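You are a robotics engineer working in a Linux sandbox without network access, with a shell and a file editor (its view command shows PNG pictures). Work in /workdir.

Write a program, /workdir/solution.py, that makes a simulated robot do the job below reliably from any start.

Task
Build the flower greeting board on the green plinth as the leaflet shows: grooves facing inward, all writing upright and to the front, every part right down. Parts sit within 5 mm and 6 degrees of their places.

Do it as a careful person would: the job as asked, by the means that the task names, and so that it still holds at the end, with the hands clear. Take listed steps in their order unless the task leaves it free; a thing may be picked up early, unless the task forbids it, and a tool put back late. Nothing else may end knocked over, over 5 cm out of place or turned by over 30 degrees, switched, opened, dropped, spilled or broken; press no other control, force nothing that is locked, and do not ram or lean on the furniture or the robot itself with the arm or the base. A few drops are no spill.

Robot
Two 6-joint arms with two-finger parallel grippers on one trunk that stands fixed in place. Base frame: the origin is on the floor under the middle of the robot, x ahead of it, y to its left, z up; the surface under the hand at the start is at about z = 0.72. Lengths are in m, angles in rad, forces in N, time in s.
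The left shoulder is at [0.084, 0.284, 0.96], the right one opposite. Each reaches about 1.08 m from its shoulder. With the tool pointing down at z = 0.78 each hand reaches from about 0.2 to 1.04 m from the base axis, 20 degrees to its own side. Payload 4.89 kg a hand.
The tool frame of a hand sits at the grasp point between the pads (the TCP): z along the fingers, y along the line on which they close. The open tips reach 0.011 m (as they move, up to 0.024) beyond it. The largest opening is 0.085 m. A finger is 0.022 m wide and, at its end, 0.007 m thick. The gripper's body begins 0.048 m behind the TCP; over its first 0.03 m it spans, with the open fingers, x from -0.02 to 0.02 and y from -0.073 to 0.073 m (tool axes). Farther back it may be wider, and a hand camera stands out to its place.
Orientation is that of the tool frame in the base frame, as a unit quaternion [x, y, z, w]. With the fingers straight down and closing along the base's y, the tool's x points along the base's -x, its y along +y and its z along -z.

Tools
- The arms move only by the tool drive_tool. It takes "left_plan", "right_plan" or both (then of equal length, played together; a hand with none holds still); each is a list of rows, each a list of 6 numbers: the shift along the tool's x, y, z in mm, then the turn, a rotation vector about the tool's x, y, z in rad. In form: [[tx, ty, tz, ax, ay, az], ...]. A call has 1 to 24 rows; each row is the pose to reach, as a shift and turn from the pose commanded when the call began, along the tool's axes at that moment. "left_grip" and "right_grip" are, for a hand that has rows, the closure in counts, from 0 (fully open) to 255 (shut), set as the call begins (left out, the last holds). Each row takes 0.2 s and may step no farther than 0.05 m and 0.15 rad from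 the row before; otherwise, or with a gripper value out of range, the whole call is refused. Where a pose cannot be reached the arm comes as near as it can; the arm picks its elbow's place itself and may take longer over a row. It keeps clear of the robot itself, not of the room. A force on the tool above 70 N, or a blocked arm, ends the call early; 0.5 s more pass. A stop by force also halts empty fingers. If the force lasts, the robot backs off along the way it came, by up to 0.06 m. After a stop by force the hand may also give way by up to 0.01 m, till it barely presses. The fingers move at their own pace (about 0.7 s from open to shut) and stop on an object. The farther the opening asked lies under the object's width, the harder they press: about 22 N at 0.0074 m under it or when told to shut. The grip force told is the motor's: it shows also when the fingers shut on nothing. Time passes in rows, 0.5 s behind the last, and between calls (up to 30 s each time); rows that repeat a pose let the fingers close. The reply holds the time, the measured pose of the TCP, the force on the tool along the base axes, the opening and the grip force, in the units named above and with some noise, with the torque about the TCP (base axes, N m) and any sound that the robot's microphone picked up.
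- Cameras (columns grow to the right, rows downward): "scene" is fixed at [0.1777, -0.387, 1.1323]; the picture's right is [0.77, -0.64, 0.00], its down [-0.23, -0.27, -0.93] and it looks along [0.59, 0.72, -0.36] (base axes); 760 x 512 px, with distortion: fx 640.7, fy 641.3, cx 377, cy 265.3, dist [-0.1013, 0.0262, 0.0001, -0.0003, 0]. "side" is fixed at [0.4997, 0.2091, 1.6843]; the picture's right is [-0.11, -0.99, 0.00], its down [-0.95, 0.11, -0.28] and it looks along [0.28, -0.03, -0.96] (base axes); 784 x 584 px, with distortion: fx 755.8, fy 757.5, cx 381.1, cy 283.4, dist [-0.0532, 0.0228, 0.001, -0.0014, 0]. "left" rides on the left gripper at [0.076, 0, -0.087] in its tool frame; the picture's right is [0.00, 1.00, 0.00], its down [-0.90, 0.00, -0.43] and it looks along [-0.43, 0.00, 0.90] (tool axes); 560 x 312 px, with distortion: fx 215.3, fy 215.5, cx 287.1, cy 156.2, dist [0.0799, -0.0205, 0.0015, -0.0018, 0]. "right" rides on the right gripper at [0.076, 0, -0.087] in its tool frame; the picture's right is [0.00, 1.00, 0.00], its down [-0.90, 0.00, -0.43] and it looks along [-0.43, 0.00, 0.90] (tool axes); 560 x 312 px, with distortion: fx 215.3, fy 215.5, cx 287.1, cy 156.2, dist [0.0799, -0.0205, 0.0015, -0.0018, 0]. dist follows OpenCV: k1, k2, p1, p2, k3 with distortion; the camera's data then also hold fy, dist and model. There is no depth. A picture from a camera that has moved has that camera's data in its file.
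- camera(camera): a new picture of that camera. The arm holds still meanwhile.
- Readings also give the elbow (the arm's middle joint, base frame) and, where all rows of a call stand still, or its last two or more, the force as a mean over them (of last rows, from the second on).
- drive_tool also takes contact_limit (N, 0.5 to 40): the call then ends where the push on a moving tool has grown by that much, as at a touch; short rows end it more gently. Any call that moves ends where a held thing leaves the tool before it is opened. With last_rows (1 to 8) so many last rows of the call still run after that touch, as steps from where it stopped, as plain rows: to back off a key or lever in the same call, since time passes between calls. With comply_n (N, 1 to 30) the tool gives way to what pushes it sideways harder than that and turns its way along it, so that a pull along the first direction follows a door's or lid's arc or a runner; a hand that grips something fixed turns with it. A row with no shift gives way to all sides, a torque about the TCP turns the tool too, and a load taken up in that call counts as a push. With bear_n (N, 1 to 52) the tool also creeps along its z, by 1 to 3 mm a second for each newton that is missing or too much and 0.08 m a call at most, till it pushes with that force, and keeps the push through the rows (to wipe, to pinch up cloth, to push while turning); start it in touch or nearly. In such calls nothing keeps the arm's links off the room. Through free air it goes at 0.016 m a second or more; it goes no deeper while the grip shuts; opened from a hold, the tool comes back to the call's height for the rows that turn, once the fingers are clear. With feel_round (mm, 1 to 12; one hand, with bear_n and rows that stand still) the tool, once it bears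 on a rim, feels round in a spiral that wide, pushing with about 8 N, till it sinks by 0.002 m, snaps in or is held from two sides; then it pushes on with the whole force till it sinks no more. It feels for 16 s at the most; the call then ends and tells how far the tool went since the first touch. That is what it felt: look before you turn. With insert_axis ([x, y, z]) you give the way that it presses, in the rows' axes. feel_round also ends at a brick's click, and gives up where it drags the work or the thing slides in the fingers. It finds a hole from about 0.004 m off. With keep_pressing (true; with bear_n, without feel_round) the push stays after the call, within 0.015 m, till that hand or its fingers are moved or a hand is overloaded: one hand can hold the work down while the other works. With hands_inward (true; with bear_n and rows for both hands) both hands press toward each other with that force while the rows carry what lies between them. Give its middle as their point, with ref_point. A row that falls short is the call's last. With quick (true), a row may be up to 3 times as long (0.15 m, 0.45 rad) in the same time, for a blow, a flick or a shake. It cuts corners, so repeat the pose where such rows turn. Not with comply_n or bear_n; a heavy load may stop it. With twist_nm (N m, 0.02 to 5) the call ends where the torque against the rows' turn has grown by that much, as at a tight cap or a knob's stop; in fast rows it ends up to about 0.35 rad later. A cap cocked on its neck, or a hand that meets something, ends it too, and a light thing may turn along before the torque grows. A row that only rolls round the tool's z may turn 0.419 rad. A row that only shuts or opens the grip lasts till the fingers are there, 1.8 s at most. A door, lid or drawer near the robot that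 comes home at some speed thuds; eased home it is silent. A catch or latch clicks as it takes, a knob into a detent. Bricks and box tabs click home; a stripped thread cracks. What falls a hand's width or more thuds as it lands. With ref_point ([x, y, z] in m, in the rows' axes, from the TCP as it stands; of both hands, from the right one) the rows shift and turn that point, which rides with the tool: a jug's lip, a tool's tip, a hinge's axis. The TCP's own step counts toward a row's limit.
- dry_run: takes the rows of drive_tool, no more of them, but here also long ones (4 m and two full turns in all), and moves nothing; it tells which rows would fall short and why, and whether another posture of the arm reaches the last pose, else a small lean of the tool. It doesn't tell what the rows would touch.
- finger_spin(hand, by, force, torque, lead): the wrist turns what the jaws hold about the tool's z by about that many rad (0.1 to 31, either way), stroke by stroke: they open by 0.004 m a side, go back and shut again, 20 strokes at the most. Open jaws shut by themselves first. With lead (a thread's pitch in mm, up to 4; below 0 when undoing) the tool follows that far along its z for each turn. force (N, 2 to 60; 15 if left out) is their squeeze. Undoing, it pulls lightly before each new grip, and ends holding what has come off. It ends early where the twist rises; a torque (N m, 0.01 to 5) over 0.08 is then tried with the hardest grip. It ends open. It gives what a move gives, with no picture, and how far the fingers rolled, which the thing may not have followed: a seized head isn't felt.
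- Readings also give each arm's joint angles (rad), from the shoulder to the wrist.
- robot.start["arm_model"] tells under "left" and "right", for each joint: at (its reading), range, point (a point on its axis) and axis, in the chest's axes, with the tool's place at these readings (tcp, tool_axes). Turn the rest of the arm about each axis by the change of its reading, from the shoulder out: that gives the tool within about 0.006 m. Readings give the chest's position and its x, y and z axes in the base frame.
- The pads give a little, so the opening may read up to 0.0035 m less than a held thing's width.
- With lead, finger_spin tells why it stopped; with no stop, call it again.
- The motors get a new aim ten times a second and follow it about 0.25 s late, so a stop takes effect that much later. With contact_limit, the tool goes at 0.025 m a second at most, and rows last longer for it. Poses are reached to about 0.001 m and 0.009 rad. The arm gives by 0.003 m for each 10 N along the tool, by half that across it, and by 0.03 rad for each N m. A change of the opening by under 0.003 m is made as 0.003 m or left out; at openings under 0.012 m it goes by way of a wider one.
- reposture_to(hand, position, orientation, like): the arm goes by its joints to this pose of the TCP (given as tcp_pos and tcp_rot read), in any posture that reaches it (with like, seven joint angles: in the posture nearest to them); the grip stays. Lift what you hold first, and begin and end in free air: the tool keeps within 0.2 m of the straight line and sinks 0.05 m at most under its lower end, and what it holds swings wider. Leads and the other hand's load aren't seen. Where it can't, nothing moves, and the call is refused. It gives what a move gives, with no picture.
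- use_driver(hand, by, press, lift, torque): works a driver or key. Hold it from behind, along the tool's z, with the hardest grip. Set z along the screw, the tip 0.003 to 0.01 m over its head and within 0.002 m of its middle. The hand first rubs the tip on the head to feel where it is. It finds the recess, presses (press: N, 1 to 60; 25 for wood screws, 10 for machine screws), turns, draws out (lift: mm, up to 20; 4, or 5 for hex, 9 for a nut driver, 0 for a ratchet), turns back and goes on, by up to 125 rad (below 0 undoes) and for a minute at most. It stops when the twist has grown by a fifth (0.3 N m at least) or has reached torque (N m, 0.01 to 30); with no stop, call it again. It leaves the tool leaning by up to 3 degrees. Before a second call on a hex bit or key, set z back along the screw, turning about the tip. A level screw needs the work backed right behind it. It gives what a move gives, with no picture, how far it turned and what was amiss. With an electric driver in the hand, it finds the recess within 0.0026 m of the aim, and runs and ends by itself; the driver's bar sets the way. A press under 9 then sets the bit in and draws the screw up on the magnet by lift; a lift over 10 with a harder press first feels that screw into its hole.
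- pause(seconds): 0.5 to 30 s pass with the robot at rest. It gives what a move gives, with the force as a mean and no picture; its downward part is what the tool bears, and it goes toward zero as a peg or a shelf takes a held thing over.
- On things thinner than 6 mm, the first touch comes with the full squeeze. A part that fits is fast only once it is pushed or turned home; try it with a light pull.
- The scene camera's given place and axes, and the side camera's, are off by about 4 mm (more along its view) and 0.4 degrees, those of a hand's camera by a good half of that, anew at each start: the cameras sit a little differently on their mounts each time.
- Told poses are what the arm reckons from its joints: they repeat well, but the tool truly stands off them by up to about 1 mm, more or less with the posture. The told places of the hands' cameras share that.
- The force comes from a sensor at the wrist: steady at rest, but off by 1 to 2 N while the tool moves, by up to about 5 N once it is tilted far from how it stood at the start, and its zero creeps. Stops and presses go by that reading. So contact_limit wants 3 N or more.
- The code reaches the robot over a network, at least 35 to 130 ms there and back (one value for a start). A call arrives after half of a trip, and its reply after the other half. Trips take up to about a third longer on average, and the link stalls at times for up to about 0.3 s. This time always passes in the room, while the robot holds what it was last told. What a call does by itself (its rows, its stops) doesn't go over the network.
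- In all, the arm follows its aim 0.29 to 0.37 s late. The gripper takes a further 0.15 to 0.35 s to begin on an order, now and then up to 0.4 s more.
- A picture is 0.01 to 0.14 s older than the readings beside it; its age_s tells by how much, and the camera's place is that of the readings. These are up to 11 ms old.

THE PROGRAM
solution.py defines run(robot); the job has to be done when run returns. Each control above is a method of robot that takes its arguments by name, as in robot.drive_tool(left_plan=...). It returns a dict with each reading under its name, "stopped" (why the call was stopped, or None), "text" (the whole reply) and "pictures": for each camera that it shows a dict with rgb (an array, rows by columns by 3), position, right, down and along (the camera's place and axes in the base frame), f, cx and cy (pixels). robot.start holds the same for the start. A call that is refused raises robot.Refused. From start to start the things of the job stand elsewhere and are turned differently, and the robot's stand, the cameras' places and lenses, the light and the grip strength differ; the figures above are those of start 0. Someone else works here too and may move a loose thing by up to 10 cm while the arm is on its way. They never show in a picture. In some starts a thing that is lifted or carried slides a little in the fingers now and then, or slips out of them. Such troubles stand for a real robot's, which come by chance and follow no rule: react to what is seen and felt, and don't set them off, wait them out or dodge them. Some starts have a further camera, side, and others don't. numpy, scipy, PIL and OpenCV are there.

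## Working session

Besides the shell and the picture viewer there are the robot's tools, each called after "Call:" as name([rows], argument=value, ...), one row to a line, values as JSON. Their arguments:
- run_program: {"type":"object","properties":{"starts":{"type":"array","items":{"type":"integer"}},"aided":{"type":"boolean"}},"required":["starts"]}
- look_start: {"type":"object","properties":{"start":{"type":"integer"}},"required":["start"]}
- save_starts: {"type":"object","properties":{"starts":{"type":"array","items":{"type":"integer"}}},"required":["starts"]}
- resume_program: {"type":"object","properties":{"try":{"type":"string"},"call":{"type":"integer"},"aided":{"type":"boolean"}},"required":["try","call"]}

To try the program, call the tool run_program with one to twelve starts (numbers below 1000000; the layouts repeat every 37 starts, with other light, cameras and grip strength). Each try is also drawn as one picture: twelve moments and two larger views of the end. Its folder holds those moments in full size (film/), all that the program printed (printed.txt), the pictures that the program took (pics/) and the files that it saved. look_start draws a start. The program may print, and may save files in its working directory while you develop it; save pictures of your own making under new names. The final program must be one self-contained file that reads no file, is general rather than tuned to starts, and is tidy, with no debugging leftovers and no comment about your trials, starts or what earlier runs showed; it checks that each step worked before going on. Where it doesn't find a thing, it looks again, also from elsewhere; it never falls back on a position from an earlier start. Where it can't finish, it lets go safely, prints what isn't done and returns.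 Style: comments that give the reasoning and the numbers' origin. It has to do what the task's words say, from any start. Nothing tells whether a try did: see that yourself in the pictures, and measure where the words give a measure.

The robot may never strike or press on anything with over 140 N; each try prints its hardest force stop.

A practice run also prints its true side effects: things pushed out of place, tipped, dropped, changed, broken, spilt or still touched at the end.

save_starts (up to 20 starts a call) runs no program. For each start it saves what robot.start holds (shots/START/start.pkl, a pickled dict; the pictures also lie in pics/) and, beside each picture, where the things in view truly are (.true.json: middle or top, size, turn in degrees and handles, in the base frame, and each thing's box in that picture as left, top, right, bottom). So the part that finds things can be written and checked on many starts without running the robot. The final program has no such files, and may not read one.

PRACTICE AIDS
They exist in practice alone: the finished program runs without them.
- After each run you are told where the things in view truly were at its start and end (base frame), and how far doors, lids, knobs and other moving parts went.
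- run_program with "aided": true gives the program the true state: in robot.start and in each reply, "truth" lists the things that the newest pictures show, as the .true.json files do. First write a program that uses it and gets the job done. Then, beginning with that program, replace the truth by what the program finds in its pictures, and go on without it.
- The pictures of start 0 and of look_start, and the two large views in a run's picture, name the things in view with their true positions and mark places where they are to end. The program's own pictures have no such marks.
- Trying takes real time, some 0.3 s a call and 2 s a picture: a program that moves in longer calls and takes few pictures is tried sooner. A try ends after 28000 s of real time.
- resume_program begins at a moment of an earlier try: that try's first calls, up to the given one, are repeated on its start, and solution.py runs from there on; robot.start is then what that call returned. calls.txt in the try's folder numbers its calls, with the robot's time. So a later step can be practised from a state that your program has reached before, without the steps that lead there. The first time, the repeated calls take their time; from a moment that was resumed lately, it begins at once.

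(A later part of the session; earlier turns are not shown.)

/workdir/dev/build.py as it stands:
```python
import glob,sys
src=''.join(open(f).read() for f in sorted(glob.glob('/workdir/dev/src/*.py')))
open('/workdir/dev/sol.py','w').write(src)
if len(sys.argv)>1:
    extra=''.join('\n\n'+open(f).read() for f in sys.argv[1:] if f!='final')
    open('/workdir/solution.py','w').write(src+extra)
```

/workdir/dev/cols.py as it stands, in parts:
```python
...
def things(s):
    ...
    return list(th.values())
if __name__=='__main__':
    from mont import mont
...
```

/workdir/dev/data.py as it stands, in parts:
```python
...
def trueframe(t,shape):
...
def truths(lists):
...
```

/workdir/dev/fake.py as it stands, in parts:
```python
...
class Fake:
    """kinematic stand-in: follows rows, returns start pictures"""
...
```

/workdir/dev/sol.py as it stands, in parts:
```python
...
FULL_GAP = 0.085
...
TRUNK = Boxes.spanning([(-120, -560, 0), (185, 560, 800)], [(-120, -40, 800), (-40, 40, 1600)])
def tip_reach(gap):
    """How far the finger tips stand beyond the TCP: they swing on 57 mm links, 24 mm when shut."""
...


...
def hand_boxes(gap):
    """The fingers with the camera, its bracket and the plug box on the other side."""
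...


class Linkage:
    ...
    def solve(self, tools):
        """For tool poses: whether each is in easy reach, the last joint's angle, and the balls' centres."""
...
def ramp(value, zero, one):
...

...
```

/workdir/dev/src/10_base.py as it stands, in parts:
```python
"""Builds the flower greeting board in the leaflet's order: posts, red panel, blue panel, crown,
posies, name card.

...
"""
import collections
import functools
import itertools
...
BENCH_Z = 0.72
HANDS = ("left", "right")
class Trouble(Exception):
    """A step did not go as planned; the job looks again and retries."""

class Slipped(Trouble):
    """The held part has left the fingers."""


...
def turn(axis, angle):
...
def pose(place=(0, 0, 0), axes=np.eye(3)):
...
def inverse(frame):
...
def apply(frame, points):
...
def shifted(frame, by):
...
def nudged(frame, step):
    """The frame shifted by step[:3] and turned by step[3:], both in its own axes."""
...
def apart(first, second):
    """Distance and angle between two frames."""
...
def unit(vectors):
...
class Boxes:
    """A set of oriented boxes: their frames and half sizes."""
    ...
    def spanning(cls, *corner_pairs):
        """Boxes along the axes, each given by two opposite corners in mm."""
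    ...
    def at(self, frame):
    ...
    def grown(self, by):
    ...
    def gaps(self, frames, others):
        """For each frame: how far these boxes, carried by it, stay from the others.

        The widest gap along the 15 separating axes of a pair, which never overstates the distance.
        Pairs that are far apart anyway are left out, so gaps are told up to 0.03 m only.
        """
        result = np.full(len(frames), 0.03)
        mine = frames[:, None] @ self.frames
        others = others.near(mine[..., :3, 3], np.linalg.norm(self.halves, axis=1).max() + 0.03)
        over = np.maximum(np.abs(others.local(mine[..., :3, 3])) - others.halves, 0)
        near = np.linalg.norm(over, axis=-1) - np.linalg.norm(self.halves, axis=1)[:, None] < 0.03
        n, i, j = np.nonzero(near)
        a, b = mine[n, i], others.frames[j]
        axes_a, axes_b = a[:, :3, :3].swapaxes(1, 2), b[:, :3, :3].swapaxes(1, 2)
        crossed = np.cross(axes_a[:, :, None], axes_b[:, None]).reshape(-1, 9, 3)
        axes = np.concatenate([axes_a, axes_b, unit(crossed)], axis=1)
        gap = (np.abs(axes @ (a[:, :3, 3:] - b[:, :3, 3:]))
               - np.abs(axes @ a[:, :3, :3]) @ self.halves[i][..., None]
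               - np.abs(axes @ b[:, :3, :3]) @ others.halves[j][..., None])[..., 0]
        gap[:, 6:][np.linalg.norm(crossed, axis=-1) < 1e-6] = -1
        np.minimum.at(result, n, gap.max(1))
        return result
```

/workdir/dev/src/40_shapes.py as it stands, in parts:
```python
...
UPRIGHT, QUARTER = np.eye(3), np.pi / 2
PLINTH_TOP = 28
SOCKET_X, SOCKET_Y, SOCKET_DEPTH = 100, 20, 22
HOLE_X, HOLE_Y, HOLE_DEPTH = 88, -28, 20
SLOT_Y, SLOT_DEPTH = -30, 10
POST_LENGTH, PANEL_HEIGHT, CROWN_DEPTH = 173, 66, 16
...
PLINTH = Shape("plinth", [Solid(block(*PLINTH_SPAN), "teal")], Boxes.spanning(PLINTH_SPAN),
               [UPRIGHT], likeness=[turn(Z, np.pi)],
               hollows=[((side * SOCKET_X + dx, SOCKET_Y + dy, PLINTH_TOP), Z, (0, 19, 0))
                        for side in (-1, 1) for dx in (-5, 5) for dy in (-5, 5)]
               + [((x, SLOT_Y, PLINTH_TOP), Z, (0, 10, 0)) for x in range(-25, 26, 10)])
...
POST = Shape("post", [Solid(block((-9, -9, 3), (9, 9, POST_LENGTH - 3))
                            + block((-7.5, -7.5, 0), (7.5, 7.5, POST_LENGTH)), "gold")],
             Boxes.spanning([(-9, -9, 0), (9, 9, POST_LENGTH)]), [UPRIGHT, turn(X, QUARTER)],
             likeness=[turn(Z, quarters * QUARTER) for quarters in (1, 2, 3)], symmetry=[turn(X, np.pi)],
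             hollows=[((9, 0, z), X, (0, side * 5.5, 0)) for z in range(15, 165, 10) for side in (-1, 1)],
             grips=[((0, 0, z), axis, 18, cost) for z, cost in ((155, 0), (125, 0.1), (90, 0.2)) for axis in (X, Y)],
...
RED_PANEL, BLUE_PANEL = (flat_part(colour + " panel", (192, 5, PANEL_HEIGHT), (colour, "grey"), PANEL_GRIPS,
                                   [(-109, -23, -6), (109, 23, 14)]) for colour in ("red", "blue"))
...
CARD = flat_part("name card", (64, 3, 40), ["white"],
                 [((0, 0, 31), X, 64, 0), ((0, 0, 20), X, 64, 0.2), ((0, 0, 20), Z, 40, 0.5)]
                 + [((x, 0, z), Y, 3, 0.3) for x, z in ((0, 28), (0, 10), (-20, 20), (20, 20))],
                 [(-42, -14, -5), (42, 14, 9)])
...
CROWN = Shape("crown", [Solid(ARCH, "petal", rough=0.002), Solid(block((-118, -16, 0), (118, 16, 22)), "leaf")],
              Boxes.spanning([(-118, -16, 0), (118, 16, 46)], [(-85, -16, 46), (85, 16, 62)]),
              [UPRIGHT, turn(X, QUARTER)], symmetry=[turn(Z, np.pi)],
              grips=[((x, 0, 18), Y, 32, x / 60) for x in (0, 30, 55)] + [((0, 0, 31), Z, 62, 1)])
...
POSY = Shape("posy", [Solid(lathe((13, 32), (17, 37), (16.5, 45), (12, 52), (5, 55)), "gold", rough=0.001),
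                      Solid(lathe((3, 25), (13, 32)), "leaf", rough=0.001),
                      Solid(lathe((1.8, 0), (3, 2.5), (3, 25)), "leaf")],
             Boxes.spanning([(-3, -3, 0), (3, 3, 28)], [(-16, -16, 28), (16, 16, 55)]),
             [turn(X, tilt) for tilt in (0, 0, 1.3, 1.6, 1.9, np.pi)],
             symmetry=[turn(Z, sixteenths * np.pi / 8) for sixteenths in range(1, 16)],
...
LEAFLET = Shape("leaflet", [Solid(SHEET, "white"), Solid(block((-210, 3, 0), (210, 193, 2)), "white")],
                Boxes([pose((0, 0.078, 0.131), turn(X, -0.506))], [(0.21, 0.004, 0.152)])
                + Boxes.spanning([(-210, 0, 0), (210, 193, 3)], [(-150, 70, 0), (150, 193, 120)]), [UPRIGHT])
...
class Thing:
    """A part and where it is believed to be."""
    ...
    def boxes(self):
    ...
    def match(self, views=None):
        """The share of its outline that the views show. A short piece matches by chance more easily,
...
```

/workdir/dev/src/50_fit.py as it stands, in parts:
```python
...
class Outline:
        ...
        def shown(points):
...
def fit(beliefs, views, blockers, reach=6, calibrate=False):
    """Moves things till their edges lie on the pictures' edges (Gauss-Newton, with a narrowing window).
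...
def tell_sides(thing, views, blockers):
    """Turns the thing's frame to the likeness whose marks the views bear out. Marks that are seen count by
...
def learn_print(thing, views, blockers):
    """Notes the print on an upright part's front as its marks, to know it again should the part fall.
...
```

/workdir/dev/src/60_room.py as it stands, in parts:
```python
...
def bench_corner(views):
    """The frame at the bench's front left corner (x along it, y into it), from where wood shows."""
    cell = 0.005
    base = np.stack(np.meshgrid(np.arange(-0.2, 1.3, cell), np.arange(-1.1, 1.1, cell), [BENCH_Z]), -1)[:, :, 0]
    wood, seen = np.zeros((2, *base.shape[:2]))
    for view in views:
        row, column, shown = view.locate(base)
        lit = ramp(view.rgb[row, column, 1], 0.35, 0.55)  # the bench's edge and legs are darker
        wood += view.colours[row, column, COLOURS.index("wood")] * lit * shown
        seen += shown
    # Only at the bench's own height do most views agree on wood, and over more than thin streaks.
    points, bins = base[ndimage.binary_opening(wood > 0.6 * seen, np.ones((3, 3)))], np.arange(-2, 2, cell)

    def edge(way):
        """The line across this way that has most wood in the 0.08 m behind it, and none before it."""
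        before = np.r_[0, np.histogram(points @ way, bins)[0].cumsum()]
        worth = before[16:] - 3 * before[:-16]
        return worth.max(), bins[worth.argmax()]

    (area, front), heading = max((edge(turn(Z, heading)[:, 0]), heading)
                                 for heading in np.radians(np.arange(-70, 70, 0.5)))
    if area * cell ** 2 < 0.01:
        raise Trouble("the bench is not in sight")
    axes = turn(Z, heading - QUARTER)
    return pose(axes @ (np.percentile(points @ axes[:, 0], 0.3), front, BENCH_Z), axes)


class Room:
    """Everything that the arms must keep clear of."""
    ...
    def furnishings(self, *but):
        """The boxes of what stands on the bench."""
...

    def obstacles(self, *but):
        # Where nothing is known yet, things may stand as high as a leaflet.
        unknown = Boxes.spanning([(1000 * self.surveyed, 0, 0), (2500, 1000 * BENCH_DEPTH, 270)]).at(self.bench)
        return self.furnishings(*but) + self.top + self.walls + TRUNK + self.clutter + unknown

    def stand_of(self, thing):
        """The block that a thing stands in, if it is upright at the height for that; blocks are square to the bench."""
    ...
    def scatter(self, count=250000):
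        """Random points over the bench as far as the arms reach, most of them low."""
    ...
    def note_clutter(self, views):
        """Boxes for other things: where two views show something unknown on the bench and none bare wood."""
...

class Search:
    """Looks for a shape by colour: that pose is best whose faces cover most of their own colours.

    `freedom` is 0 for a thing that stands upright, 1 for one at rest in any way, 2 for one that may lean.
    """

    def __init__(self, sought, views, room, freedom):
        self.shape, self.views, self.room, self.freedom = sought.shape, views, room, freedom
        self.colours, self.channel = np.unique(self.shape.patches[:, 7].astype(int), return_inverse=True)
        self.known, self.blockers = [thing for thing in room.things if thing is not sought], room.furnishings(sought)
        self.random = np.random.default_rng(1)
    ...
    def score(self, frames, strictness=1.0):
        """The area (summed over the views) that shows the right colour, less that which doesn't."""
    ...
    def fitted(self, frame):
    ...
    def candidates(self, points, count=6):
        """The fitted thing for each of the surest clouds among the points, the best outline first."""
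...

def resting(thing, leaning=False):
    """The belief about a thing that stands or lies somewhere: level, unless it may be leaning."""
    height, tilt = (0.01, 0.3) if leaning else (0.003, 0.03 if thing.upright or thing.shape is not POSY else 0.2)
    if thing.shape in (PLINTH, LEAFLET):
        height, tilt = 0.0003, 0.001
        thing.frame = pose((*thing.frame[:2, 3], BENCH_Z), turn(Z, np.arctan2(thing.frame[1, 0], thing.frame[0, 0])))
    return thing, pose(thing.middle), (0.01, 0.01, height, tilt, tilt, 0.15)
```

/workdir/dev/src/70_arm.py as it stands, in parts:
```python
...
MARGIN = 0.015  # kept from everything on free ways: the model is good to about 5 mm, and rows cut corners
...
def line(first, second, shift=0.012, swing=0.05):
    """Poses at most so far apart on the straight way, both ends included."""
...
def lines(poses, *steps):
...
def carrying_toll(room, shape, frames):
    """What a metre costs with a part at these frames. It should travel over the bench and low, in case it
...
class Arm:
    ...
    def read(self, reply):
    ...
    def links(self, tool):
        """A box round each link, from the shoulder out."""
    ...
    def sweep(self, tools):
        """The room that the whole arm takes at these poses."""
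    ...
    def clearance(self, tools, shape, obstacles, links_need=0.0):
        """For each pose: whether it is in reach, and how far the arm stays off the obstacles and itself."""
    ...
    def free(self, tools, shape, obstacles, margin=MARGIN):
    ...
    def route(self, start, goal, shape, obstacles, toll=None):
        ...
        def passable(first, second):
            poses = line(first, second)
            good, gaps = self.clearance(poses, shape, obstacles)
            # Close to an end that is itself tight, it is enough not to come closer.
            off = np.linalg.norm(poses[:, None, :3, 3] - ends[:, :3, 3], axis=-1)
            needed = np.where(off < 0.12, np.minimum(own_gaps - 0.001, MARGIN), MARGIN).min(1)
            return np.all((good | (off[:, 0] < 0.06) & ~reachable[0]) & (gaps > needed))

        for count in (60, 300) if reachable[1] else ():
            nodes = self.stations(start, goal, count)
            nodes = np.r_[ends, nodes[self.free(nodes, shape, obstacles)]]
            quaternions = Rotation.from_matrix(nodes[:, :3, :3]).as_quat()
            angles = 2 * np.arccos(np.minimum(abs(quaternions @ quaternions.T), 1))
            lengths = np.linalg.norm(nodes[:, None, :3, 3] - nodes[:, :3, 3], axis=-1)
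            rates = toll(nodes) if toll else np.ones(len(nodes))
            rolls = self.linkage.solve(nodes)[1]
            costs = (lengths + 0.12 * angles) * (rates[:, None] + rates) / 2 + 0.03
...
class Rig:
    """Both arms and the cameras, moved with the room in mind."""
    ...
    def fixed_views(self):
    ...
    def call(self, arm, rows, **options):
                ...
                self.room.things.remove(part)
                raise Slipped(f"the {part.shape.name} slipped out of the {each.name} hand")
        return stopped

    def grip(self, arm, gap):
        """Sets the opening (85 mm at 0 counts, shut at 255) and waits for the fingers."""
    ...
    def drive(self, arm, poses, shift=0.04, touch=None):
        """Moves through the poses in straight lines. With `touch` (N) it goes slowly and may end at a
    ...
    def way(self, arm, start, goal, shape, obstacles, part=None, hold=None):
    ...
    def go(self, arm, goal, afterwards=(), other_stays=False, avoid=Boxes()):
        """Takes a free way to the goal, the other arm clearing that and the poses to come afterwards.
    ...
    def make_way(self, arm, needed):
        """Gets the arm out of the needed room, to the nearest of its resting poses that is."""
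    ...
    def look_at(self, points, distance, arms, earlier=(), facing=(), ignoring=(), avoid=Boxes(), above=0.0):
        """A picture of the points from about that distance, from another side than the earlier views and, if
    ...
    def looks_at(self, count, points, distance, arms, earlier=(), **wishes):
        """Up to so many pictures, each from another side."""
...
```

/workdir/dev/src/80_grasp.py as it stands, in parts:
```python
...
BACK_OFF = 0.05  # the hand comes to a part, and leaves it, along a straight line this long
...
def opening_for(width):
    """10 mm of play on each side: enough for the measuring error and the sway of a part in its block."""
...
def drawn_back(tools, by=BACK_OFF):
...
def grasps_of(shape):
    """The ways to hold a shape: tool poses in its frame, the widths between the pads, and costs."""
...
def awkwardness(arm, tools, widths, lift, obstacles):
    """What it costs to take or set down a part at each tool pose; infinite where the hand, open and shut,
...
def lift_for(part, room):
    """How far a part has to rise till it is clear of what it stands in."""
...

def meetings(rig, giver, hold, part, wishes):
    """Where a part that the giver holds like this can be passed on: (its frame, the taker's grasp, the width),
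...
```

```bash
cd /workdir && python - <<'EOF'
p='dev/src/10_base.py'; s=open(p).read()
s=s.replace('''        result = np.full(len(frames), 0.03)
        mine =''','''        if len(frames) > 100:  # in portions, to spare memory
            return np.concatenate([self.gaps(half, others) for half in np.array_split(frames, 2)])
        result = np.full(len(frames), 0.03)
        mine =''')
open(p,'w').write(s)

p='dev/src/80_grasp.py'; s=open(p).read()
a=s.index('def meetings(')
s=s[:a]+'''def grasps_beside(giving, shape, wishes, random):
    """The most wished grasps that keep clear of the giver's hand (boxes in the part's frame), as
    (tool poses in that frame, widths, costs)."""
    tools, widths, _ = grasps_of(shape)
    tools, widths = (shape.symmetry[:, None] @ tools).reshape(-1, 4, 4), np.tile(widths, len(shape.symmetry))
    costs = np.tile(wishes, len(shape.symmetry))
    order, kept = np.argsort(costs + 0.3 * random.random(len(costs)))[:1200], np.zeros(0, int)
    for batch in np.array_split(order, 8):
        for width, back, opened in itertools.product(set(widths[batch]), (0, BACK_OFF / 2, BACK_OFF), (0, 1)):
            among = batch[(widths[batch] == width) & np.isfinite(costs[batch])]
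            gaps = hand_boxes(opening_for(width) if opened else width).gaps(drawn_back(tools[among], back), giving)
            costs[among] += np.where(gaps > 0.002, 0.5 * ramp(gaps, 0.015, 0), np.inf)
        kept = np.r_[kept, batch[np.isfinite(costs[batch])]]
        if len(kept) >= 40:
            break
    return tools[kept], widths[kept], costs[kept]


def meetings(rig, giver, hold, gap, part, wishes):
    """Where a part that the giver holds like this can be passed on, the best first, as (its frame, the
    taker's grasp, the width). `wishes` tells what each grasp would cost the taker."""
    taker, random, count = rig.other(giver), rig.random, 6000
    giving = (hand_boxes(gap) + hand_boxes(opening_for(gap))).at(inverse(hold))
    tools, widths, costs = grasps_beside(giving, part.shape, wishes, random)
    if not len(tools):
        return
    # The part is held about upright, so that the taker's camera can see its faces.
    chosen, frames = np.arange(count) % len(tools), np.tile(np.eye(4), (count, 1, 1))
    leans = np.c_[random.normal(0, 0.35, (count, 2)), np.zeros(count)]
    frames[:, :3, :3] = (Rotation.from_rotvec(np.outer(random.uniform(-np.pi, np.pi, count), Z))
                         * Rotation.from_rotvec(leans)).as_matrix()
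    frames[:, :3, 3] = random.uniform((0.3, -0.5, BENCH_Z + 0.06), (0.85, 0.5, BENCH_Z + 0.33), (count, 3))
    costs = costs[chosen] + np.sum(leans ** 2, axis=1) + carrying_toll(rig.room, part.shape, frames)
    if giver.held and (part.sides_known or part.frame[2, 2] > 0.7):  # staying where it is saves a move
        frames[:len(tools)], costs[:len(tools)] = part.frame, costs[:len(tools)] - 5
    gives, takes = frames @ inverse(hold), frames @ tools[chosen]
    good = np.all([arm.linkage.solve(drawn_back(poses, back))[0] for arm, poses in ((giver, gives), (taker, takes))
                   for back in (0, BACK_OFF)], axis=0)
    obstacles = rig.room.obstacles(part)
    good[good] = giver.free(gives[good], hand_boxes(gap) + part.shape.boxes.at(hold), obstacles, 0.02)
    for i in sorted(np.flatnonzero(good), key=costs.__getitem__)[:150]:
        width, around = widths[chosen[i]], obstacles + giver.links(gives[i]).grown(0.02) + giver.column
        if (taker.free(np.array([takes[i], drawn_back(takes[i])]), hand_boxes(opening_for(width)), around).all()
                and giver.free(drawn_back(gives[i:i + 1]), hand_boxes(FULL_GAP), obstacles)[0]):
            yield frames[i], tools[chosen[i]], width
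'''
open(p,'w').write(s)

p='dev/src/70_arm.py'; s=open(p).read()
s=s.replace("for count in (60, 300) if reachable[1] else ():","for count in (60, 300) if reachable[1] and own_gaps[1] > 0 else ():")
open(p,'w').write(s)

p='dev/src/60_room.py'; s=open(p).read()
s=s.replace('''    def obstacles(self, *but):
''','''    def obstacles(self, *but, doubt=0.0):
        """All but these things. Where things stand on the bench is known only within the doubt."""
''')
s=s.replace("return self.furnishings(*but) + self.top + self.walls + TRUNK + self.clutter + unknown","return (self.furnishings(*but) + self.clutter).grown((doubt, doubt, 0)) + self.top + self.walls + TRUNK + unknown")
a=s.index('def resting(')
s=s[:a]+'''def resting(thing, leaning=False):
    """The belief about a thing at rest: what stands may sway in its block, what lies on a face is level."""
    height, tilt = 0.0003, 0.001
    if thing.shape in (PLINTH, LEAFLET):
        thing.frame = pose((*thing.frame[:2, 3], BENCH_Z), turn(Z, np.arctan2(thing.frame[1, 0], thing.frame[0, 0])))
    elif leaning:
        height, tilt = 0.01, 0.3
    elif thing.upright or thing.shape in (POSY, CROWN):
        height, tilt = 0.003, 0.03 if thing.upright else 0.2
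    return thing, pose(thing.middle), (0.01, 0.01, height, tilt, tilt, 0.15)
'''
open(p,'w').write(s)
EOF
cat > dev/src/85_find.py <<'EOF'


# ------------------------------------------------------------------------------ keeping track of things

FOUND = 0.45  # share of its outline that a true find shows at the least; false ones stay under 0.35


def viewing_distance(shape):
    """Near enough for about 1 mm a pixel, far enough to hold the whole thing."""
    return 0.14 + 0.4 * shape.length


class Finder:
    """Finds and measures the things on the bench."""

    def __init__(self, rig):
        self.rig = rig

    @property
    def room(self):
        return self.rig.room

    def overview(self, above=0.0):
        """Three pictures each of four stretches of the bench, which reach as far as the arms do."""
        views = []
        for along in (0.16, 0.36, 0.56, 0.76):
            corners = [(along + dx, 0.17 + dy, 0.02) for dx in (-0.1, 0.1) for dy in (-0.12, 0.12)]
            views += self.rig.looks_at(3, apply(self.room.bench, corners), 0.4, self.rig.arms, above=above)
        return views

    def survey(self, things):
        """Maps the bench from on high: its edges, the leaflets, these things, and whatever else stands there."""
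        views = []
        for freedom in (0, 0, 1):  # each round adds pictures from other places
            views += self.overview()
            self.rig.room = Room(bench_corner(self.rig.first_views + views))
            leaflets = [Thing(LEAFLET, np.eye(4)) for _ in range(2)]  # this kit's, and the next one's
            for thing in leaflets + things:
                found = Search(thing, views[-18:], self.room, freedom).candidates(self.room.scatter())
                if found and found[0].match() > FOUND - 0.05:
                    thing.frame = found[0].frame
                    self.room.things.append(thing)
                    self.room.stands[thing] = self.room.stand_of(thing)
            if all(thing in self.room.things for thing in leaflets[:1] + things):
                break
        self.room.note_clutter(views)
        self.room.surveyed = 0.95

    def guesses(self, thing, height):
        """Where the thing may be: where it was, then round about there, then anywhere on the bench.
        Till it is found, the hands keep above the height that it may have."""
        around = thing.middle * (1, 1, 0) + [(dx, dy, BENCH_Z + 0.02) for dx in (-0.1, 0.1) for dy in (-0.1, 0.1)]
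        if thing in self.room.things:
            yield thing.frame
        for widely in (False, True):
            arms = [arm for arm in self.rig.arms if not arm.held]
            views = self.overview(height) if widely else self.rig.looks_at(3, around, 0.33, arms, above=height)
            found = [each for freedom in (1, 2) if views
                     for each in Search(thing, views, self.room, freedom).candidates(self.room.scatter())[:2]]
            found.sort(key=lambda each: -each.match())
            for i, each in enumerate(found):
                if each.match() > 0.25 and all(np.linalg.norm(each.middle - other.middle) > 0.03 for other in found[:i]):
                    yield each.frame

    def recognise(self, thing, views):
        """Measures the thing in close views, trusting the belief only for where to search. Returns whether
        it is there. Of two poses that fit about as well, the one with less freedom is taken."""
        near = thing.middle + self.rig.random.uniform(-1, 1, (40000, 3)) * (0.03 + 0.6 * thing.shape.length)
        found = []
        for freedom, charge in enumerate((0, 0.03, 0.08)[:1 if thing.shape is PLINTH else 3]):
            search = Search(thing, views, self.room, freedom)
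            own = [search.fitted(thing.frame)] if freedom == 2 or freedom == 0 and thing.upright else []
            found += [(each.match() - charge, each) for each in own + search.candidates(near[near[:, 2] > BENCH_Z], 2)]
        best = max(found, key=lambda pair: pair[0])[1]
        thing.frame, thing.shown = best.frame, best.shown
        return thing.match() > FOUND and thing.match(views[-1:]) > FOUND / 2

    def settle_sides(self, thing, views):
        """Tells front from back and top from bottom, taking more pictures if need be."""
        blockers = self.room.furnishings(thing)
        arms = [arm for arm in self.rig.arms if not arm.held]

        def look(*facing):
            views.extend(self.rig.looks_at(1, thing.points, viewing_distance(thing.shape), arms, () if facing else views,
                                           facing=facing, ignoring=[thing]))
            fit([resting(thing, leaning=True)], views, blockers)

        if len(thing.shape.marks):
            tell_sides(thing, views, blockers)
            for side in (1, -1):
                normal = side * thing.frame[:3, :3] @ thing.shape.marks[0, 3:6]
                if not thing.sides_known and normal[2] > -0.7:
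                    look(normal)
                    tell_sides(thing, views, blockers)
        elif len(thing.shape.likeness) > 1:
            # A printed part, seen for the first time: the kit holds it upright, most likely facing out.
            turns = sorted(thing.frame @ thing.shape.likeness,
                           key=lambda frame: -3 * frame[2, 2] - frame[:3, 1] @ self.room.bench[:3, 1])
            for thing.frame in turns[:2]:
                if not learn_print(thing, views, blockers):
                    look(-thing.frame[:3, 1])
                if learn_print(thing, views, blockers):
                    return
            thing.frame, thing.sides_known = turns[0], True

    def find(self, thing, height=None):
        """Measures the thing from close by, searching for it if it has moved. Returns the pictures."""
        in_block = thing in self.room.stands and thing in self.room.things and self.room.stands[thing].highest > 0
        for thing.frame in self.guesses(thing, height or thing.shape.size[2] + 0.02):
            if thing not in self.room.things:
                self.room.things.append(thing)
            arms = [arm for arm in self.rig.arms if not arm.held]
            views = self.rig.looks_at(2, thing.points, viewing_distance(thing.shape), arms, ignoring=[thing])
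            if views and self.recognise(thing, views):
                self.settle_sides(thing, views)
                block = self.room.stand_of(thing)
                if in_block and block.highest and self.room.stands[thing].distance(thing.frame[:3, 3]) < 0:
                    self.room.stands[thing] = block
                self.room.clear_away(thing)
                return views
            self.room.things.remove(thing)
        raise Trouble(f"the {thing.shape.name} is nowhere to be seen")
EOF
python - <<'EOF'
p='/workdir/dev/src/60_room.py'; s=open(p).read()
s=s.replace('''

class Search:''','''
    def clear_away(self, thing):
        """Drops the clutter that has turned out to be this thing."""
        keep = thing.boxes.distance(self.clutter.frames[:, :3, 3]) > 0.02
        self.clutter = Boxes(self.clutter.frames[keep], self.clutter.halves[keep])


class Search:''',1)
open(p,'w').write(s)
EOF
cat > dev/src/90_job.py <<'EOF'


# ----------------------------------------------------------------------------------------- the job

class Step:
    """A part, its seat in the plinth's frame (mm), and how far it slides down to get there (mm)."""

    def __init__(self, name, shape, place, depth, axes=UPRIGHT):
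        self.name, self.part = name, Thing(shape, np.eye(4))
        self.seat, self.depth = pose(np.array(place) / 1000, axes), depth / 1000
        self.between_posts = shape in (RED_PANEL, BLUE_PANEL, CROWN)


def leaflet_steps():
    post_foot, post_top = PLINTH_TOP - SOCKET_DEPTH, PLINTH_TOP - SOCKET_DEPTH + POST_LENGTH
    red_foot, blue_foot = PLINTH_TOP, PLINTH_TOP + PANEL_HEIGHT
    return [Step("left post", POST, (-SOCKET_X, SOCKET_Y, post_foot), SOCKET_DEPTH),
            Step("right post", POST, (SOCKET_X, SOCKET_Y, post_foot), SOCKET_DEPTH, turn(Z, np.pi)),
            Step("red panel", RED_PANEL, (0, SOCKET_Y, red_foot), post_top - red_foot),
            Step("blue panel", BLUE_PANEL, (0, SOCKET_Y, blue_foot), post_top - blue_foot),
            Step("crown", CROWN, (0, SOCKET_Y, post_top - CROWN_DEPTH), CROWN_DEPTH),
            Step("left posy", POSY, (-HOLE_X, HOLE_Y, PLINTH_TOP - HOLE_DEPTH), HOLE_DEPTH),
            Step("right posy", POSY, (HOLE_X, HOLE_Y, PLINTH_TOP - HOLE_DEPTH), HOLE_DEPTH),
            Step("name card", CARD, (0, SLOT_Y, PLINTH_TOP - SLOT_DEPTH), SLOT_DEPTH)]


HOVER = 0.018    # a held part is measured this far above the mouth that it goes into
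DOUBT = 0.002    # how well the things next to the fingers are known
HAND_OVER = 6.0  # the cost of passing a part on: more than any direct way
SWAY = (0.002, 0.002, 0.003, 0.03, 0.03, 0.03)  # how far a seated part may be off its seat, for fit()


def held_belief(arm):
    """A held part can slide along the pads and swing between them; across them it has little room."""
    pads = arm.tool @ pose((tip_reach(arm.gap) - 0.012) * Z)
    wobble = 0.08 if arm.held.shape is POSY else 0.025
    return arm.held, pads, (0.004, 0.001, 0.004, wobble, 0.1, wobble)


class Job:
    def __init__(self, robot):
        self.rig = Rig(robot)
        self.finder, self.plinth, self.steps = Finder(self.rig), Thing(PLINTH, np.eye(4)), leaflet_steps()
        self.done = []

    @property
    def room(self):
        return self.rig.room

    # ---- the plinth

    @contextlib.contextmanager
    def board_follows(self):
        """The parts that are built in go along with what is learnt about the plinth's place."""
        before = inverse(self.plinth.frame)
        try:
            yield
        finally:
            for step in self.done:
                step.part.frame = self.plinth.frame @ before @ step.part.frame

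    def find_plinth(self):
        with self.board_follows():
            self.finder.find(self.plinth, height=0.245 if self.done else 0.07)
        if not self.plinth.sides_known:
            raise Trouble("the plinth's front cannot be told")

    def calibrate(self):
        """Finds out how the cameras sit: seen from all sides, the plinth must come out in one place."""
        self.find_plinth()
        views = [view for arm in self.rig.arms for view in self.rig.looks_at(
            4, self.plinth.points, viewing_distance(PLINTH), [arm], ignoring=[self.plinth])]
        blockers = self.room.furnishings(self.plinth)
        fit([resting(self.plinth)], views, blockers)
        if any(found < FOUND * due - 10 for found, due in self.plinth.shown.values()):
            raise Trouble("the plinth has moved")
        fit([resting(self.plinth)], views + self.rig.fixed_views(), blockers, calibrate=True)

    def fit_with_board(self, belief, step, views):
        """Fits a part together with what it goes into, which cancels the cameras' errors between them."""
        posts = [each.part for each in self.steps[:2]] if step.between_posts else []
        beliefs = [belief, resting(self.plinth)] + [(post, post.frame, SWAY) for post in posts]
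        fit(beliefs, views, self.room.furnishings(step.part, self.plinth, *posts))

    def seats(self, step):
        return self.plinth.frame @ step.seat @ step.part.shape.symmetry

    def entry(self, step, seat):
        """The seat, moved so that the part meets its mouth: posts have play, so their tops are taken as seen."""
        if not step.between_posts:
            return seat
        left, right = (apply(each.part.frame, POST_LENGTH / 1000 * Z * (1 if each.part.frame[2, 2] > 0 else 0))
                       for each in self.steps[:2])
        along = unit((right - left) * (1, 1, 0))
        along *= np.sign(along @ seat[:3, 0])
        return pose((*(left + right)[:2] / 2, seat[2, 3]), np.c_[along, np.cross(Z, along), Z])

    def sits(self, step, views):
        """Whether the views show the part right down in its seat and the right way round.
        The limits are a little tighter than the task's 5 mm and 6 degrees."""
        shape = step.part.shape
        probe = Thing(shape, self.plinth.frame @ step.seat)
        self.fit_with_board((probe, probe.frame, SWAY), step, views)
        seat = self.plinth.frame @ step.seat
        foot = shape.corners[shape.corners[:, 2] < 0.001]
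        off = apply(probe.frame, foot) - apply(seat, foot)
        lean, frame = np.arccos(min(probe.frame[2, 2], 1)), probe.frame
        scores = tell_sides(probe, views, self.room.furnishings(step.part)) if len(shape.marks) else [0]
        good = (probe.match() > FOUND and np.linalg.norm(off[:, :2], axis=1).max() < 0.0045
                and off[:, 2].mean() < 0.0025 and lean < 0.1 and max(scores) - scores[0] < 0.3)
        if good:
            step.part.frame = frame
        return good

    # ---- taking a part

    def placing_costs(self, arm, step):
        """What each grasp would cost this arm at the seat."""
        tools, widths, _ = grasps_of(step.part.shape)
        return awkwardness(arm, self.seats(step)[:, None] @ tools, widths, step.depth + HOVER,
                           self.room.obstacles(step.part, doubt=DOUBT))

    def wishes(self, arm, step):
        """What each grasp is worth to an arm that takes the part over; one that can't place it passes it back."""
        return np.minimum(self.placing_costs(arm, step).min(0), HAND_OVER) + grasps_of(step.part.shape)[2]

    def pick_choices(self, step, lift):
        """Grasps, the cheapest first, with which the part can be lifted and then placed or passed on."""
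        rig, part = self.rig, step.part
        tools, widths, own_costs = grasps_of(part.shape)
        grasps, choices = part.shape.symmetry[:, None] @ tools, []
        placing = {arm: self.placing_costs(arm, step) for arm in rig.arms}
        for arm in rig.arms:
            costs = awkwardness(arm, part.frame @ grasps, widths, lift, self.room.obstacles(part, doubt=DOUBT))
            passing = HAND_OVER * (1 if np.isfinite(placing[rig.other(arm)]).any() else 2) + rig.random.random(len(tools))
            onward = np.minimum(placing[arm].min(0), passing) if part.sides_known else passing
            costs += own_costs + onward + 0.1 * rig.random.random(costs.shape)
            choices += [(costs[s, i], arm, s, i, onward[i] < passing[i]) for s, i in np.argwhere(np.isfinite(costs))]
        for _, arm, s, i, direct in sorted(choices, key=lambda choice: choice[0])[:25]:
            grasp, width, hold = grasps[s, i], widths[i], inverse(grasps[s, i])
            if direct:
                goal = shifted(self.seats(step)[placing[arm][:, i].argmin()] @ tools[i], (step.depth + HOVER) * Z)
            else:
                taker_costs = np.minimum(placing[rig.other(arm)].min(0), HAND_OVER) + own_costs
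                goal = next((frame @ grasp for frame, _, _ in meetings(rig, arm, hold, width, part, taker_costs)), None)
            carried = hand_boxes(width) + part.shape.boxes.at(hold)
            if goal is not None and rig.way(arm, shifted(part.frame @ grasp, lift * Z), goal, carried,
                                            self.room.obstacles(part), part, hold):
                yield arm, grasp, width

    def reach_for(self, arm, part, grasp, width, afterwards=()):
        """Brings the open hand to a short way before the grasp; returns whether there was a way."""
        rig, opening = self.rig, opening_for(width)
        if arm.gap > opening + 0.003:
            rig.grip(arm, opening)
        if not rig.go(arm, drawn_back(part.frame @ grasp), afterwards, other_stays=bool(rig.other(arm).held)):
            return False
        if arm.gap < opening - 0.003:
            rig.grip(arm, opening)
        return True

    def close_on(self, arm, part, grasp, width):
        """Moves in by feel, shuts, and checks by the opening that the part is between the pads."""
        rig, tool = self.rig, part.frame @ grasp
        try:
            if rig.drive(arm, [drawn_back(tool), tool], 0.005, touch=6) and apart(arm.tool, tool)[0] > 0.004:
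                raise Trouble(f"the fingers met something on their way to the {part.shape.name}")
            if tool[2, 2] < -0.98 and part.boxes.highest - tool[2, 3] + tip_reach(width) < 0.007:
                # A thin part: the tips feel for what it lies on, and allow for growing longer as they shut.
                rig.drive(arm, [drawn_back(tool, -0.012)], 0.001, touch=4)
                rig.drive(arm, [drawn_back(arm.tool, tip_reach(width) - tip_reach(arm.gap))], 0.002)
            rig.grip(arm, width - 0.01)  # 7.4 mm under the width gives the full squeeze
            if abs(arm.gap - width) > min(0.006, 0.7 * width):
                rig.grip(arm, opening_for(width))
                raise Trouble(f"the fingers missed the {part.shape.name}")
        except Trouble:
            rig.drive(arm, [drawn_back(arm.tool)], 0.01)
            raise
        arm.held, arm.hold = part, inverse(grasp)

    def pick(self, step, views):
        """Takes the part and lifts it clear; returns the arm."""
        rig, part, lift = self.rig, step.part, lift_for(step.part, self.room)
        for arm, grasp, width in self.pick_choices(step, lift):
            tool = part.frame @ grasp
            if self.reach_for(arm, part, grasp, width, [tool, shifted(tool, lift * Z)]):
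                last = rig.look(arm.name)
                fit([(part, part.frame, SWAY)], [*views, last], self.room.furnishings(part), reach=4)
                found, due = part.shown[last]
                if found < 0.3 * due - 3:
                    raise Trouble(f"the {part.shape.name} has moved")
                self.close_on(arm, part, grasp, width)
                rig.drive(arm, [shifted(arm.tool, lift * Z)], 0.008)
                return arm
        raise Trouble(f"no hand can take the {part.shape.name} where it is")

    def let_go(self, arm):
        width, arm.held = arm.gap, None
        self.rig.grip(arm, opening_for(width))
        self.rig.drive(arm, [drawn_back(arm.tool)], 0.01)

    # ---- a part in the hand

    def gauge(self, arm, views, fitter):
        """Measures how the part lies in the fingers. If it has slid too far for its edges to be found,
        the pose along the pads that covers most of its colours is the start instead."""
        part, (_, pads, spread) = arm.held, held_belief(arm)
        expected = part.frame
        steps = self.rig.random.normal(0, 1, (1500, 6)) * np.multiply(spread, (2, 0, 2, 1, 3, 1))
        slid = np.array([nudged(pads, step) for step in steps]) @ inverse(pads) @ expected
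        results = []
        for part.frame, charge in ((expected, 0), (slid[Search(part, views, self.room, 2).score(slid).argmax()], 0.05)):
            fitter(held_belief(arm))
            results.append((part.match() - charge, part.frame, part.shown))
        _, part.frame, part.shown = max(results, key=lambda result: result[0])
        fitter(held_belief(arm))
        if part.match() < FOUND - 0.1:
            part.frame = expected
            raise Trouble(f"the {part.shape.name} cannot be made out in the fingers")
        arm.hold = inverse(arm.tool) @ part.frame

    def inspect(self, arm):
        """Has the other hand look at the held part; returns whether that changed its sides."""
        rig, part = self.rig, arm.held
        other, normal, before = rig.other(arm), part.frame[:3, 1], part.frame
        views = [rig.look(arm.name)]
        for side in (1, -1):
            views += rig.looks_at(1, part.points, viewing_distance(part.shape) + 0.03, [other], views,
                                  facing=[side * normal], ignoring=[part])
        blockers = self.room.furnishings(part)
        self.gauge(arm, views, lambda belief: fit([belief], views, blockers))
        if not part.sides_known:
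            tell_sides(part, views, blockers)
            arm.hold = inverse(arm.tool) @ part.frame
        return apart(before, part.frame)[1] > 1

    def hand_over(self, giver, step):
        """Passes the part to the other hand, unless a look at it shows that the giver can place it after all.
        Returns the arm that holds it."""
        rig, part, taker = self.rig, step.part, self.rig.other(giver)
        wishes, inspected = self.wishes(taker, step), None
        for _ in range(4):
            for frame, grasp, width in itertools.islice(meetings(rig, giver, giver.hold, giver.gap, part, wishes), 6):
                if frame is not None and inspected is not None and apart(frame, inspected)[0] < 1e-4 and part.sides_known:
                    if self.reach_for(taker, part, grasp, width):
                        self.close_on(taker, part, grasp, width)
                        self.let_go(giver)
                        return taker
                elif rig.go(giver, frame @ inverse(giver.hold)):
                    known = part.sides_known
                    self.inspect(giver)
                    inspected = part.frame
                    if part.sides_known and not known and self.hover_choices(giver, step):
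                        return giver
                    break
        raise Trouble(f"the {part.shape.name} cannot be passed to the other hand")

    def hover_choices(self, arm, step):
        """Which of the seats the arm can reach as it holds the part, the best first. The last 4 mm are left
        out, since a part drops that far by itself."""
        tools = pose(0.004 * Z) @ self.seats(step) @ inverse(arm.hold)
        costs = awkwardness(arm, tools, arm.gap, step.depth + HOVER - 0.004, self.room.obstacles(step.part))
        return [i for i in np.argsort(costs) if np.isfinite(costs[i])]

    def line_up(self, arm, step, index, watchers):
        """Corrects the hovering part till the pictures show it over its mouth. Returns the tool pose at
        the seat, or None if the arm cannot get there."""
        rig = self.rig
        for _ in range(4):
            views = [rig.look(name) for name in watchers]
            before = self.plinth.frame
            self.gauge(arm, views, lambda belief: self.fit_with_board(belief, step, views))
            if self.plinth.match() < FOUND:
                self.plinth.frame = before
                raise PlinthMoved("the plinth is not where it was")
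            if index not in self.hover_choices(arm, step):
                return None
            tool = self.entry(step, self.seats(step)[index]) @ inverse(arm.hold)
            hover = shifted(tool, (step.depth + HOVER) * Z)
            distance, angle = apart(arm.tool, hover)
            rig.drive(arm, [hover], 0.01)
            if distance < 0.003 and angle < 0.03:
                break
        return tool

    def set_in(self, arm, step):
        """Carries the part to its seat and lowers it. Returns the names of the cameras that watched,
        or None if the arm cannot do it with this hold."""
        rig, part, other = self.rig, step.part, self.rig.other(arm)
        for index in self.hover_choices(arm, step)[:4]:
            tool = self.seats(step)[index] @ inverse(arm.hold)
            if rig.go(arm, shifted(tool, (step.depth + HOVER) * Z), [tool, drawn_back(tool)]):
                break
        else:
            return None
        # The part can slide along the pads, which shows best to a camera that looks across them.
        foot = apply(part.frame, part.shape.corners[part.shape.corners[:, 2] < 0.001]) if part.upright else part.points
        across, watchers = arm.tool[:3, 1], [arm.name, *(name for name in rig.cameras if name not in HANDS)]
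        points = np.r_[foot, foot - HOVER * Z, part.points[::3]]
        if rig.look_at(points, viewing_distance(part.shape), [other], facing=[across, -across], ignoring=[part],
                       avoid=arm.sweep(lines([arm.tool, tool, drawn_back(tool)], 0.04, 0.2))):
            watchers.append(other.name)
        for force in (5, 7, 10, 14):
            tool = self.line_up(arm, step, index, watchers)
            if tool is None:
                return None
            if not rig.drive(arm, [shifted(tool, (step.depth - 0.006) * Z)], 0.002, touch=force):
                for push in (10, 22):  # aimed 2 mm too low, which presses with some 7 N
                    if arm.tool[2, 3] > tool[2, 3] + 0.0015:
                        rig.drive(arm, [shifted(tool, -0.002 * Z)], 0.004, touch=push)
                self.let_go(arm)
                return watchers
            rig.drive(arm, [shifted(arm.tool, HOVER * Z)], 0.005)
        raise Trouble(f"the {step.name} does not go in")

    def set_down(self, arm):
        """Puts the held part on a free spot of the bench, by feel."""
        rig, part, bench = self.rig, arm.held, self.room.bench
        spots = apply(bench, rig.random.uniform((0.1, 0.08, 0), (0.8, 0.3, 0), (1500, 3)))
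        tools = []
        for spot in sorted(spots, key=lambda spot: np.linalg.norm(spot - part.middle)):
            frame = pose(spot, turn(Z, rig.random.uniform(-np.pi, np.pi)) @ rig.random.choice(part.shape.rests))
            frame[:3, 3] -= frame[:3, :3] @ part.shape.middle * (1, 1, 0) + Z * (part.shape.corners @ frame[2, :3]).min()
            tools.append(shifted(frame, 0.02 * Z) @ inverse(arm.hold))
        tools = np.array([tool for tool in tools if tool[2, 2] < -0.3]).reshape(-1, 4, 4)
        for tool in tools[arm.free(tools, arm.shape, self.room.obstacles(part), 0.018)][:8]:
            if rig.go(arm, tool, [drawn_back(tool)]):
                rig.drive(arm, [shifted(tool, -0.03 * Z)], 0.002, touch=4)
                return self.let_go(arm)
        raise Trouble(f"there is no room to put the {part.shape.name} down")

    # ---- the steps

    def attempt(self, step):
        """One go at a step, from wherever its part is now."""
        part = step.part
        arm = next((arm for arm in self.rig.arms if arm.held is part), None)
        if not arm:
            views = self.finder.find(part)
            if np.linalg.norm(part.middle - apply(self.plinth.frame @ step.seat, part.shape.middle)) < 0.015:
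                if self.sits(step, views):
                    return
            arm = self.pick(step, views)
        for _ in range(3):
            watchers = part.sides_known and self.set_in(arm, step)
            if watchers:
                if not self.sits(step, [self.rig.look(name) for name in watchers]):
                    raise Trouble(f"the {step.name} does not seem to sit right")
                return
            arm = self.hand_over(arm, step)
        raise Trouble(f"no hold suits the {step.name}")

    def rise(self):
        """Lifts each hand out of whatever it was close to, as far as it is free to."""
        for arm in self.rig.arms:
            obstacles = self.room.obstacles(arm.held) + self.rig.other(arm).sweep([self.rig.other(arm).tool])
            poses = line(arm.tool, shifted(arm.tool, 0.06 * Z))
            good, gaps = arm.clearance(poses, arm.shape, obstacles)
            count = np.cumprod(good & (gaps > min(gaps[0] - 0.001, MARGIN))).sum()
            if count > 1:
                self.rig.drive(arm, [poses[count - 1]], 0.01)

    def persist(self, action, *arguments, tries=8):
        """Repeats an action till it gets through, clearing up after each trouble."""
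        trouble = None
        for count in range(tries):
            try:
                if trouble:
                    self.rise()
                if isinstance(trouble, PlinthMoved):
                    self.find_plinth()
                for arm in self.rig.arms:
                    if arm.held and count % 3 == 0:  # a fresh grasp may do better
                        self.set_down(arm)
                return action(*arguments)
            except Trouble as new:
                trouble = new
                print(f"{trouble}; trying again")
        raise trouble

    def build(self):
        # Things of one colour mask each other, so the larger ones are looked for first.
        parts = sorted((step.part for step in self.steps), key=lambda part: -part.shape.length)
        self.persist(self.finder.survey, [self.plinth, *parts], tries=3)
        self.persist(self.calibrate)
        for step in self.steps:
            self.persist(self.attempt, step)
            self.done.append(step)

    def withdraw(self):
        """Leaves nothing in the hands, and the hands well clear of the board."""
        for arm in self.rig.arms:
            if arm.held:
                self.set_down(arm)
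        board = Boxes.spanning([(-200, -130, 0), (200, 130, 330)]).at(self.plinth.frame)
        for arm in self.rig.arms:
            self.rig.make_way(arm, board + self.rig.other(arm).sweep([self.rig.other(arm).tool]))


def run(robot):
    job = None
    try:
        job = Job(robot)
        job.build()
    except Trouble as trouble:
        print(f"Stopped: {trouble}.")
    if job:
        with contextlib.suppress(Trouble):
            job.withdraw()
    missing = [step.name for step in job.steps if step not in job.done] if job else ["anything"]
    print(f"Not done: {', '.join(missing)}." if missing else "The board is built.")
EOF
python - <<'EOF'
p='/workdir/dev/src/10_base.py'; s=open(p).read()
s=s.replace("import collections\n","import contextlib\n")
s=s.replace('''class Slipped(Trouble):
    """The held part has left the fingers."""
''','''class PlinthMoved(Trouble):
    """The plinth has to be found anew."""
''')
open(p,'w').write(s)
p='/workdir/dev/src/70_arm.py'; s=open(p).read()
s=s.replace("raise Slipped(","raise Trouble(")
open(p,'w').write(s)
EOF
cat > dev/t_plan.py <<'EOF'
from fake import *
from cols import things
import time
np.set_printoptions(suppress=True,linewidth=170,precision=2)
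def setup(s):
    job=S.Job(Fake(s)); T=truths([things(s)] if isinstance(things(s),list) else [list(things(s).values())])
    red=[t for sh,t in T if sh is S.RED_PANEL][0]
    B=S.pose([*red['centre'][:2],0.72],S.turn(S.Z,np.radians(red['yaw'])))@S.pose((-.135,-.068,0))
    room=job.rig.room=S.Room(B); room.surveyed=0.95
    for x in (0.26,0.96): room.things.append(S.Thing(S.LEAFLET,B@S.pose((x-.01,0.335,0))))
    room.clutter=S.Boxes.spanning([(730,60,0),(950,250,100)]).at(B)
    for th in [job.plinth]+[st.part for st in job.steps]:
        m=[x for x in T if x[0] is th.shape]
        if not m: print(s,'no truth',th.shape.name); continue
        T.pop([x is m[0] for x in T].index(True)); th.frame=trueframe(m[0][1],th.shape); th.sides_known=True; room.things.append(th); room.stands[th]=room.stand_of(th)
    return job
if __name__=='__main__':
  for s in map(int,sys.argv[1:]):
    job=setup(s); out=[]; t0=time.time()
    for st in job.steps:
        if st.part in job.room.things:
            lift=S.lift_for(st.part,job.room); c=next(job.pick_choices(st,lift),None)
            if c is None: out.append('NONE')
            else:
                arm,g,w=c; arm.hold=S.inverse(g); arm.gap=w; hc=job.hover_choices(arm,st); arm.gap=.085
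                t1=np.degrees(np.arccos(-(st.part.frame@g)[2,2].clip(-1,1)))
                out.append('%s%d%s'%(arm.name[0],round(t1),'' if hc else 'PASS'))
        else: job.room.things.append(st.part); out.append('-')
        st.part.frame=job.plinth.frame@st.seat
    print(s,' '.join(out),'%.0fs'%(time.time()-t0),flush=True)
EOF
python dev/build.py; cd dev; grep -n "def things" -A8 cols.py; OMP_NUM_THREADS=1 python t_plan.py 0 6
```

```text
5:def things(s):
6-    th={}
7-    for f in glob.glob(f'/workdir/shots/{s}/pics/*.true.json'):
8-        for t in json.load(open(f))['things']: th[(t['name'],tuple(t['centre']))]=t
9-    return list(th.values())
10-if __name__=='__main__':
11-    from mont import mont
12-    ims=[]
13-    for s in [1,4,6,9,14,16,21,23,24,27,29,35]:
0 l0 l0 l15 l0 l0 r30 r30 l30 4s
6 l0 l0 l15 l0 l0 l30 l30 l30 4s
```

```bash
cd /workdir/dev; export OMP_NUM_THREADS=1; (python t_plan.py $(seq 1 2 36) > a.txt 2>&1 &  python t_plan.py $(seq 2 2 36) > b.txt 2>&1; wait); cat a.txt b.txt | grep -v "no truth" | sort -n
```

```text
1 l0 r15 l15 l0 l0 l30 r30 l30 3s
2 l0 l0 l15 l0 l0 r30 l30 l30 4s
3 l0 r0 l15 l0 l0 r30 r30 l30 4s
4 l0 l15 l15 l0 l0 l30 l30 l30 4s
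5 l0 r15 l0 l0 l0 r30 l30 l30 4s
6 l0 l0 l15 l0 l0 l30 l30 l30 4s
7 l0 l0 l15 l0 l0 l30 r30 l30 4s
8 l0 l0 l15 l0 l0 l30 NONE l30 4s
9 r15 r0 r15 r15 r0 r30 l30 l30 4s
10 r15 r0 r15 r15 r0 r30 r30 l30 4s
11 l0 r15 l15 l0 l0 r30 r30 l30 3s
12 l0 l0 l15 l0 l0 r30 l30 l30 3s
13 l0 r0 l15 l0 l0 l30 r30 l30 3s
14 l0 r0 l15 l0 l0 l30 r30 l30 3s
15 l0 l0 l15 l0 l0 l30 l30 l30 3s
16 l0 r0 l15 l0 l0 l30 l30 l30 3s
17 l0 r0 l15 l0 l0 r30 l30 l30 3s
18 l0 r15 l15 l0 l0 l30 l30 l30 4s
19 l0 r0 l15 l0 l0 r30 r30 l30 4s
20 l0 r15 l15 l0 l0 r30 l30 l30 4s
21 l0 l0 l15 l0 l0 l30 l30 l30 4s
22 l0 l15 l15 l0 l0 l30 r30 l30 4s
23 r0 r0 r15 r0 r0 r30 r30 l30PASS 6s
24 l0 r0 l15 l0 l0 r30 l30 l30 4s
25 l0 r15 l15 l0 l0 l30 l30 l30 4s
26 l0 r0 l15 l0 l0 l30 l30 l30 4s
27 l0 l0 l15 l0 l0 r30 l30 l30 3s
28 l0 r0 l15 l0 l0 l30 r30 l30 3s
29 l0 l0 l15 l0 l0 l30 l15PASS l0PASS 4s
30 l0 l0 l15 l0 l0 l30 l30 l30 4s
31 l0 l0 l15 l0 l0 r30 l30 l30 3s
32 r0 r0 r15 r0 r0 r30 r30 r30PASS 3s
33 l0 l0 l15 l0 l0 l30 l30 l30 3s
34 l0 r0 l15 l0 l0 r30 r30 l30 3s
35 r0 r0 r15 r0 r0 r30 r45 l30PASS 4s
36 l0 r15 l15 l0 l0 r30 r30 l30 4s
```

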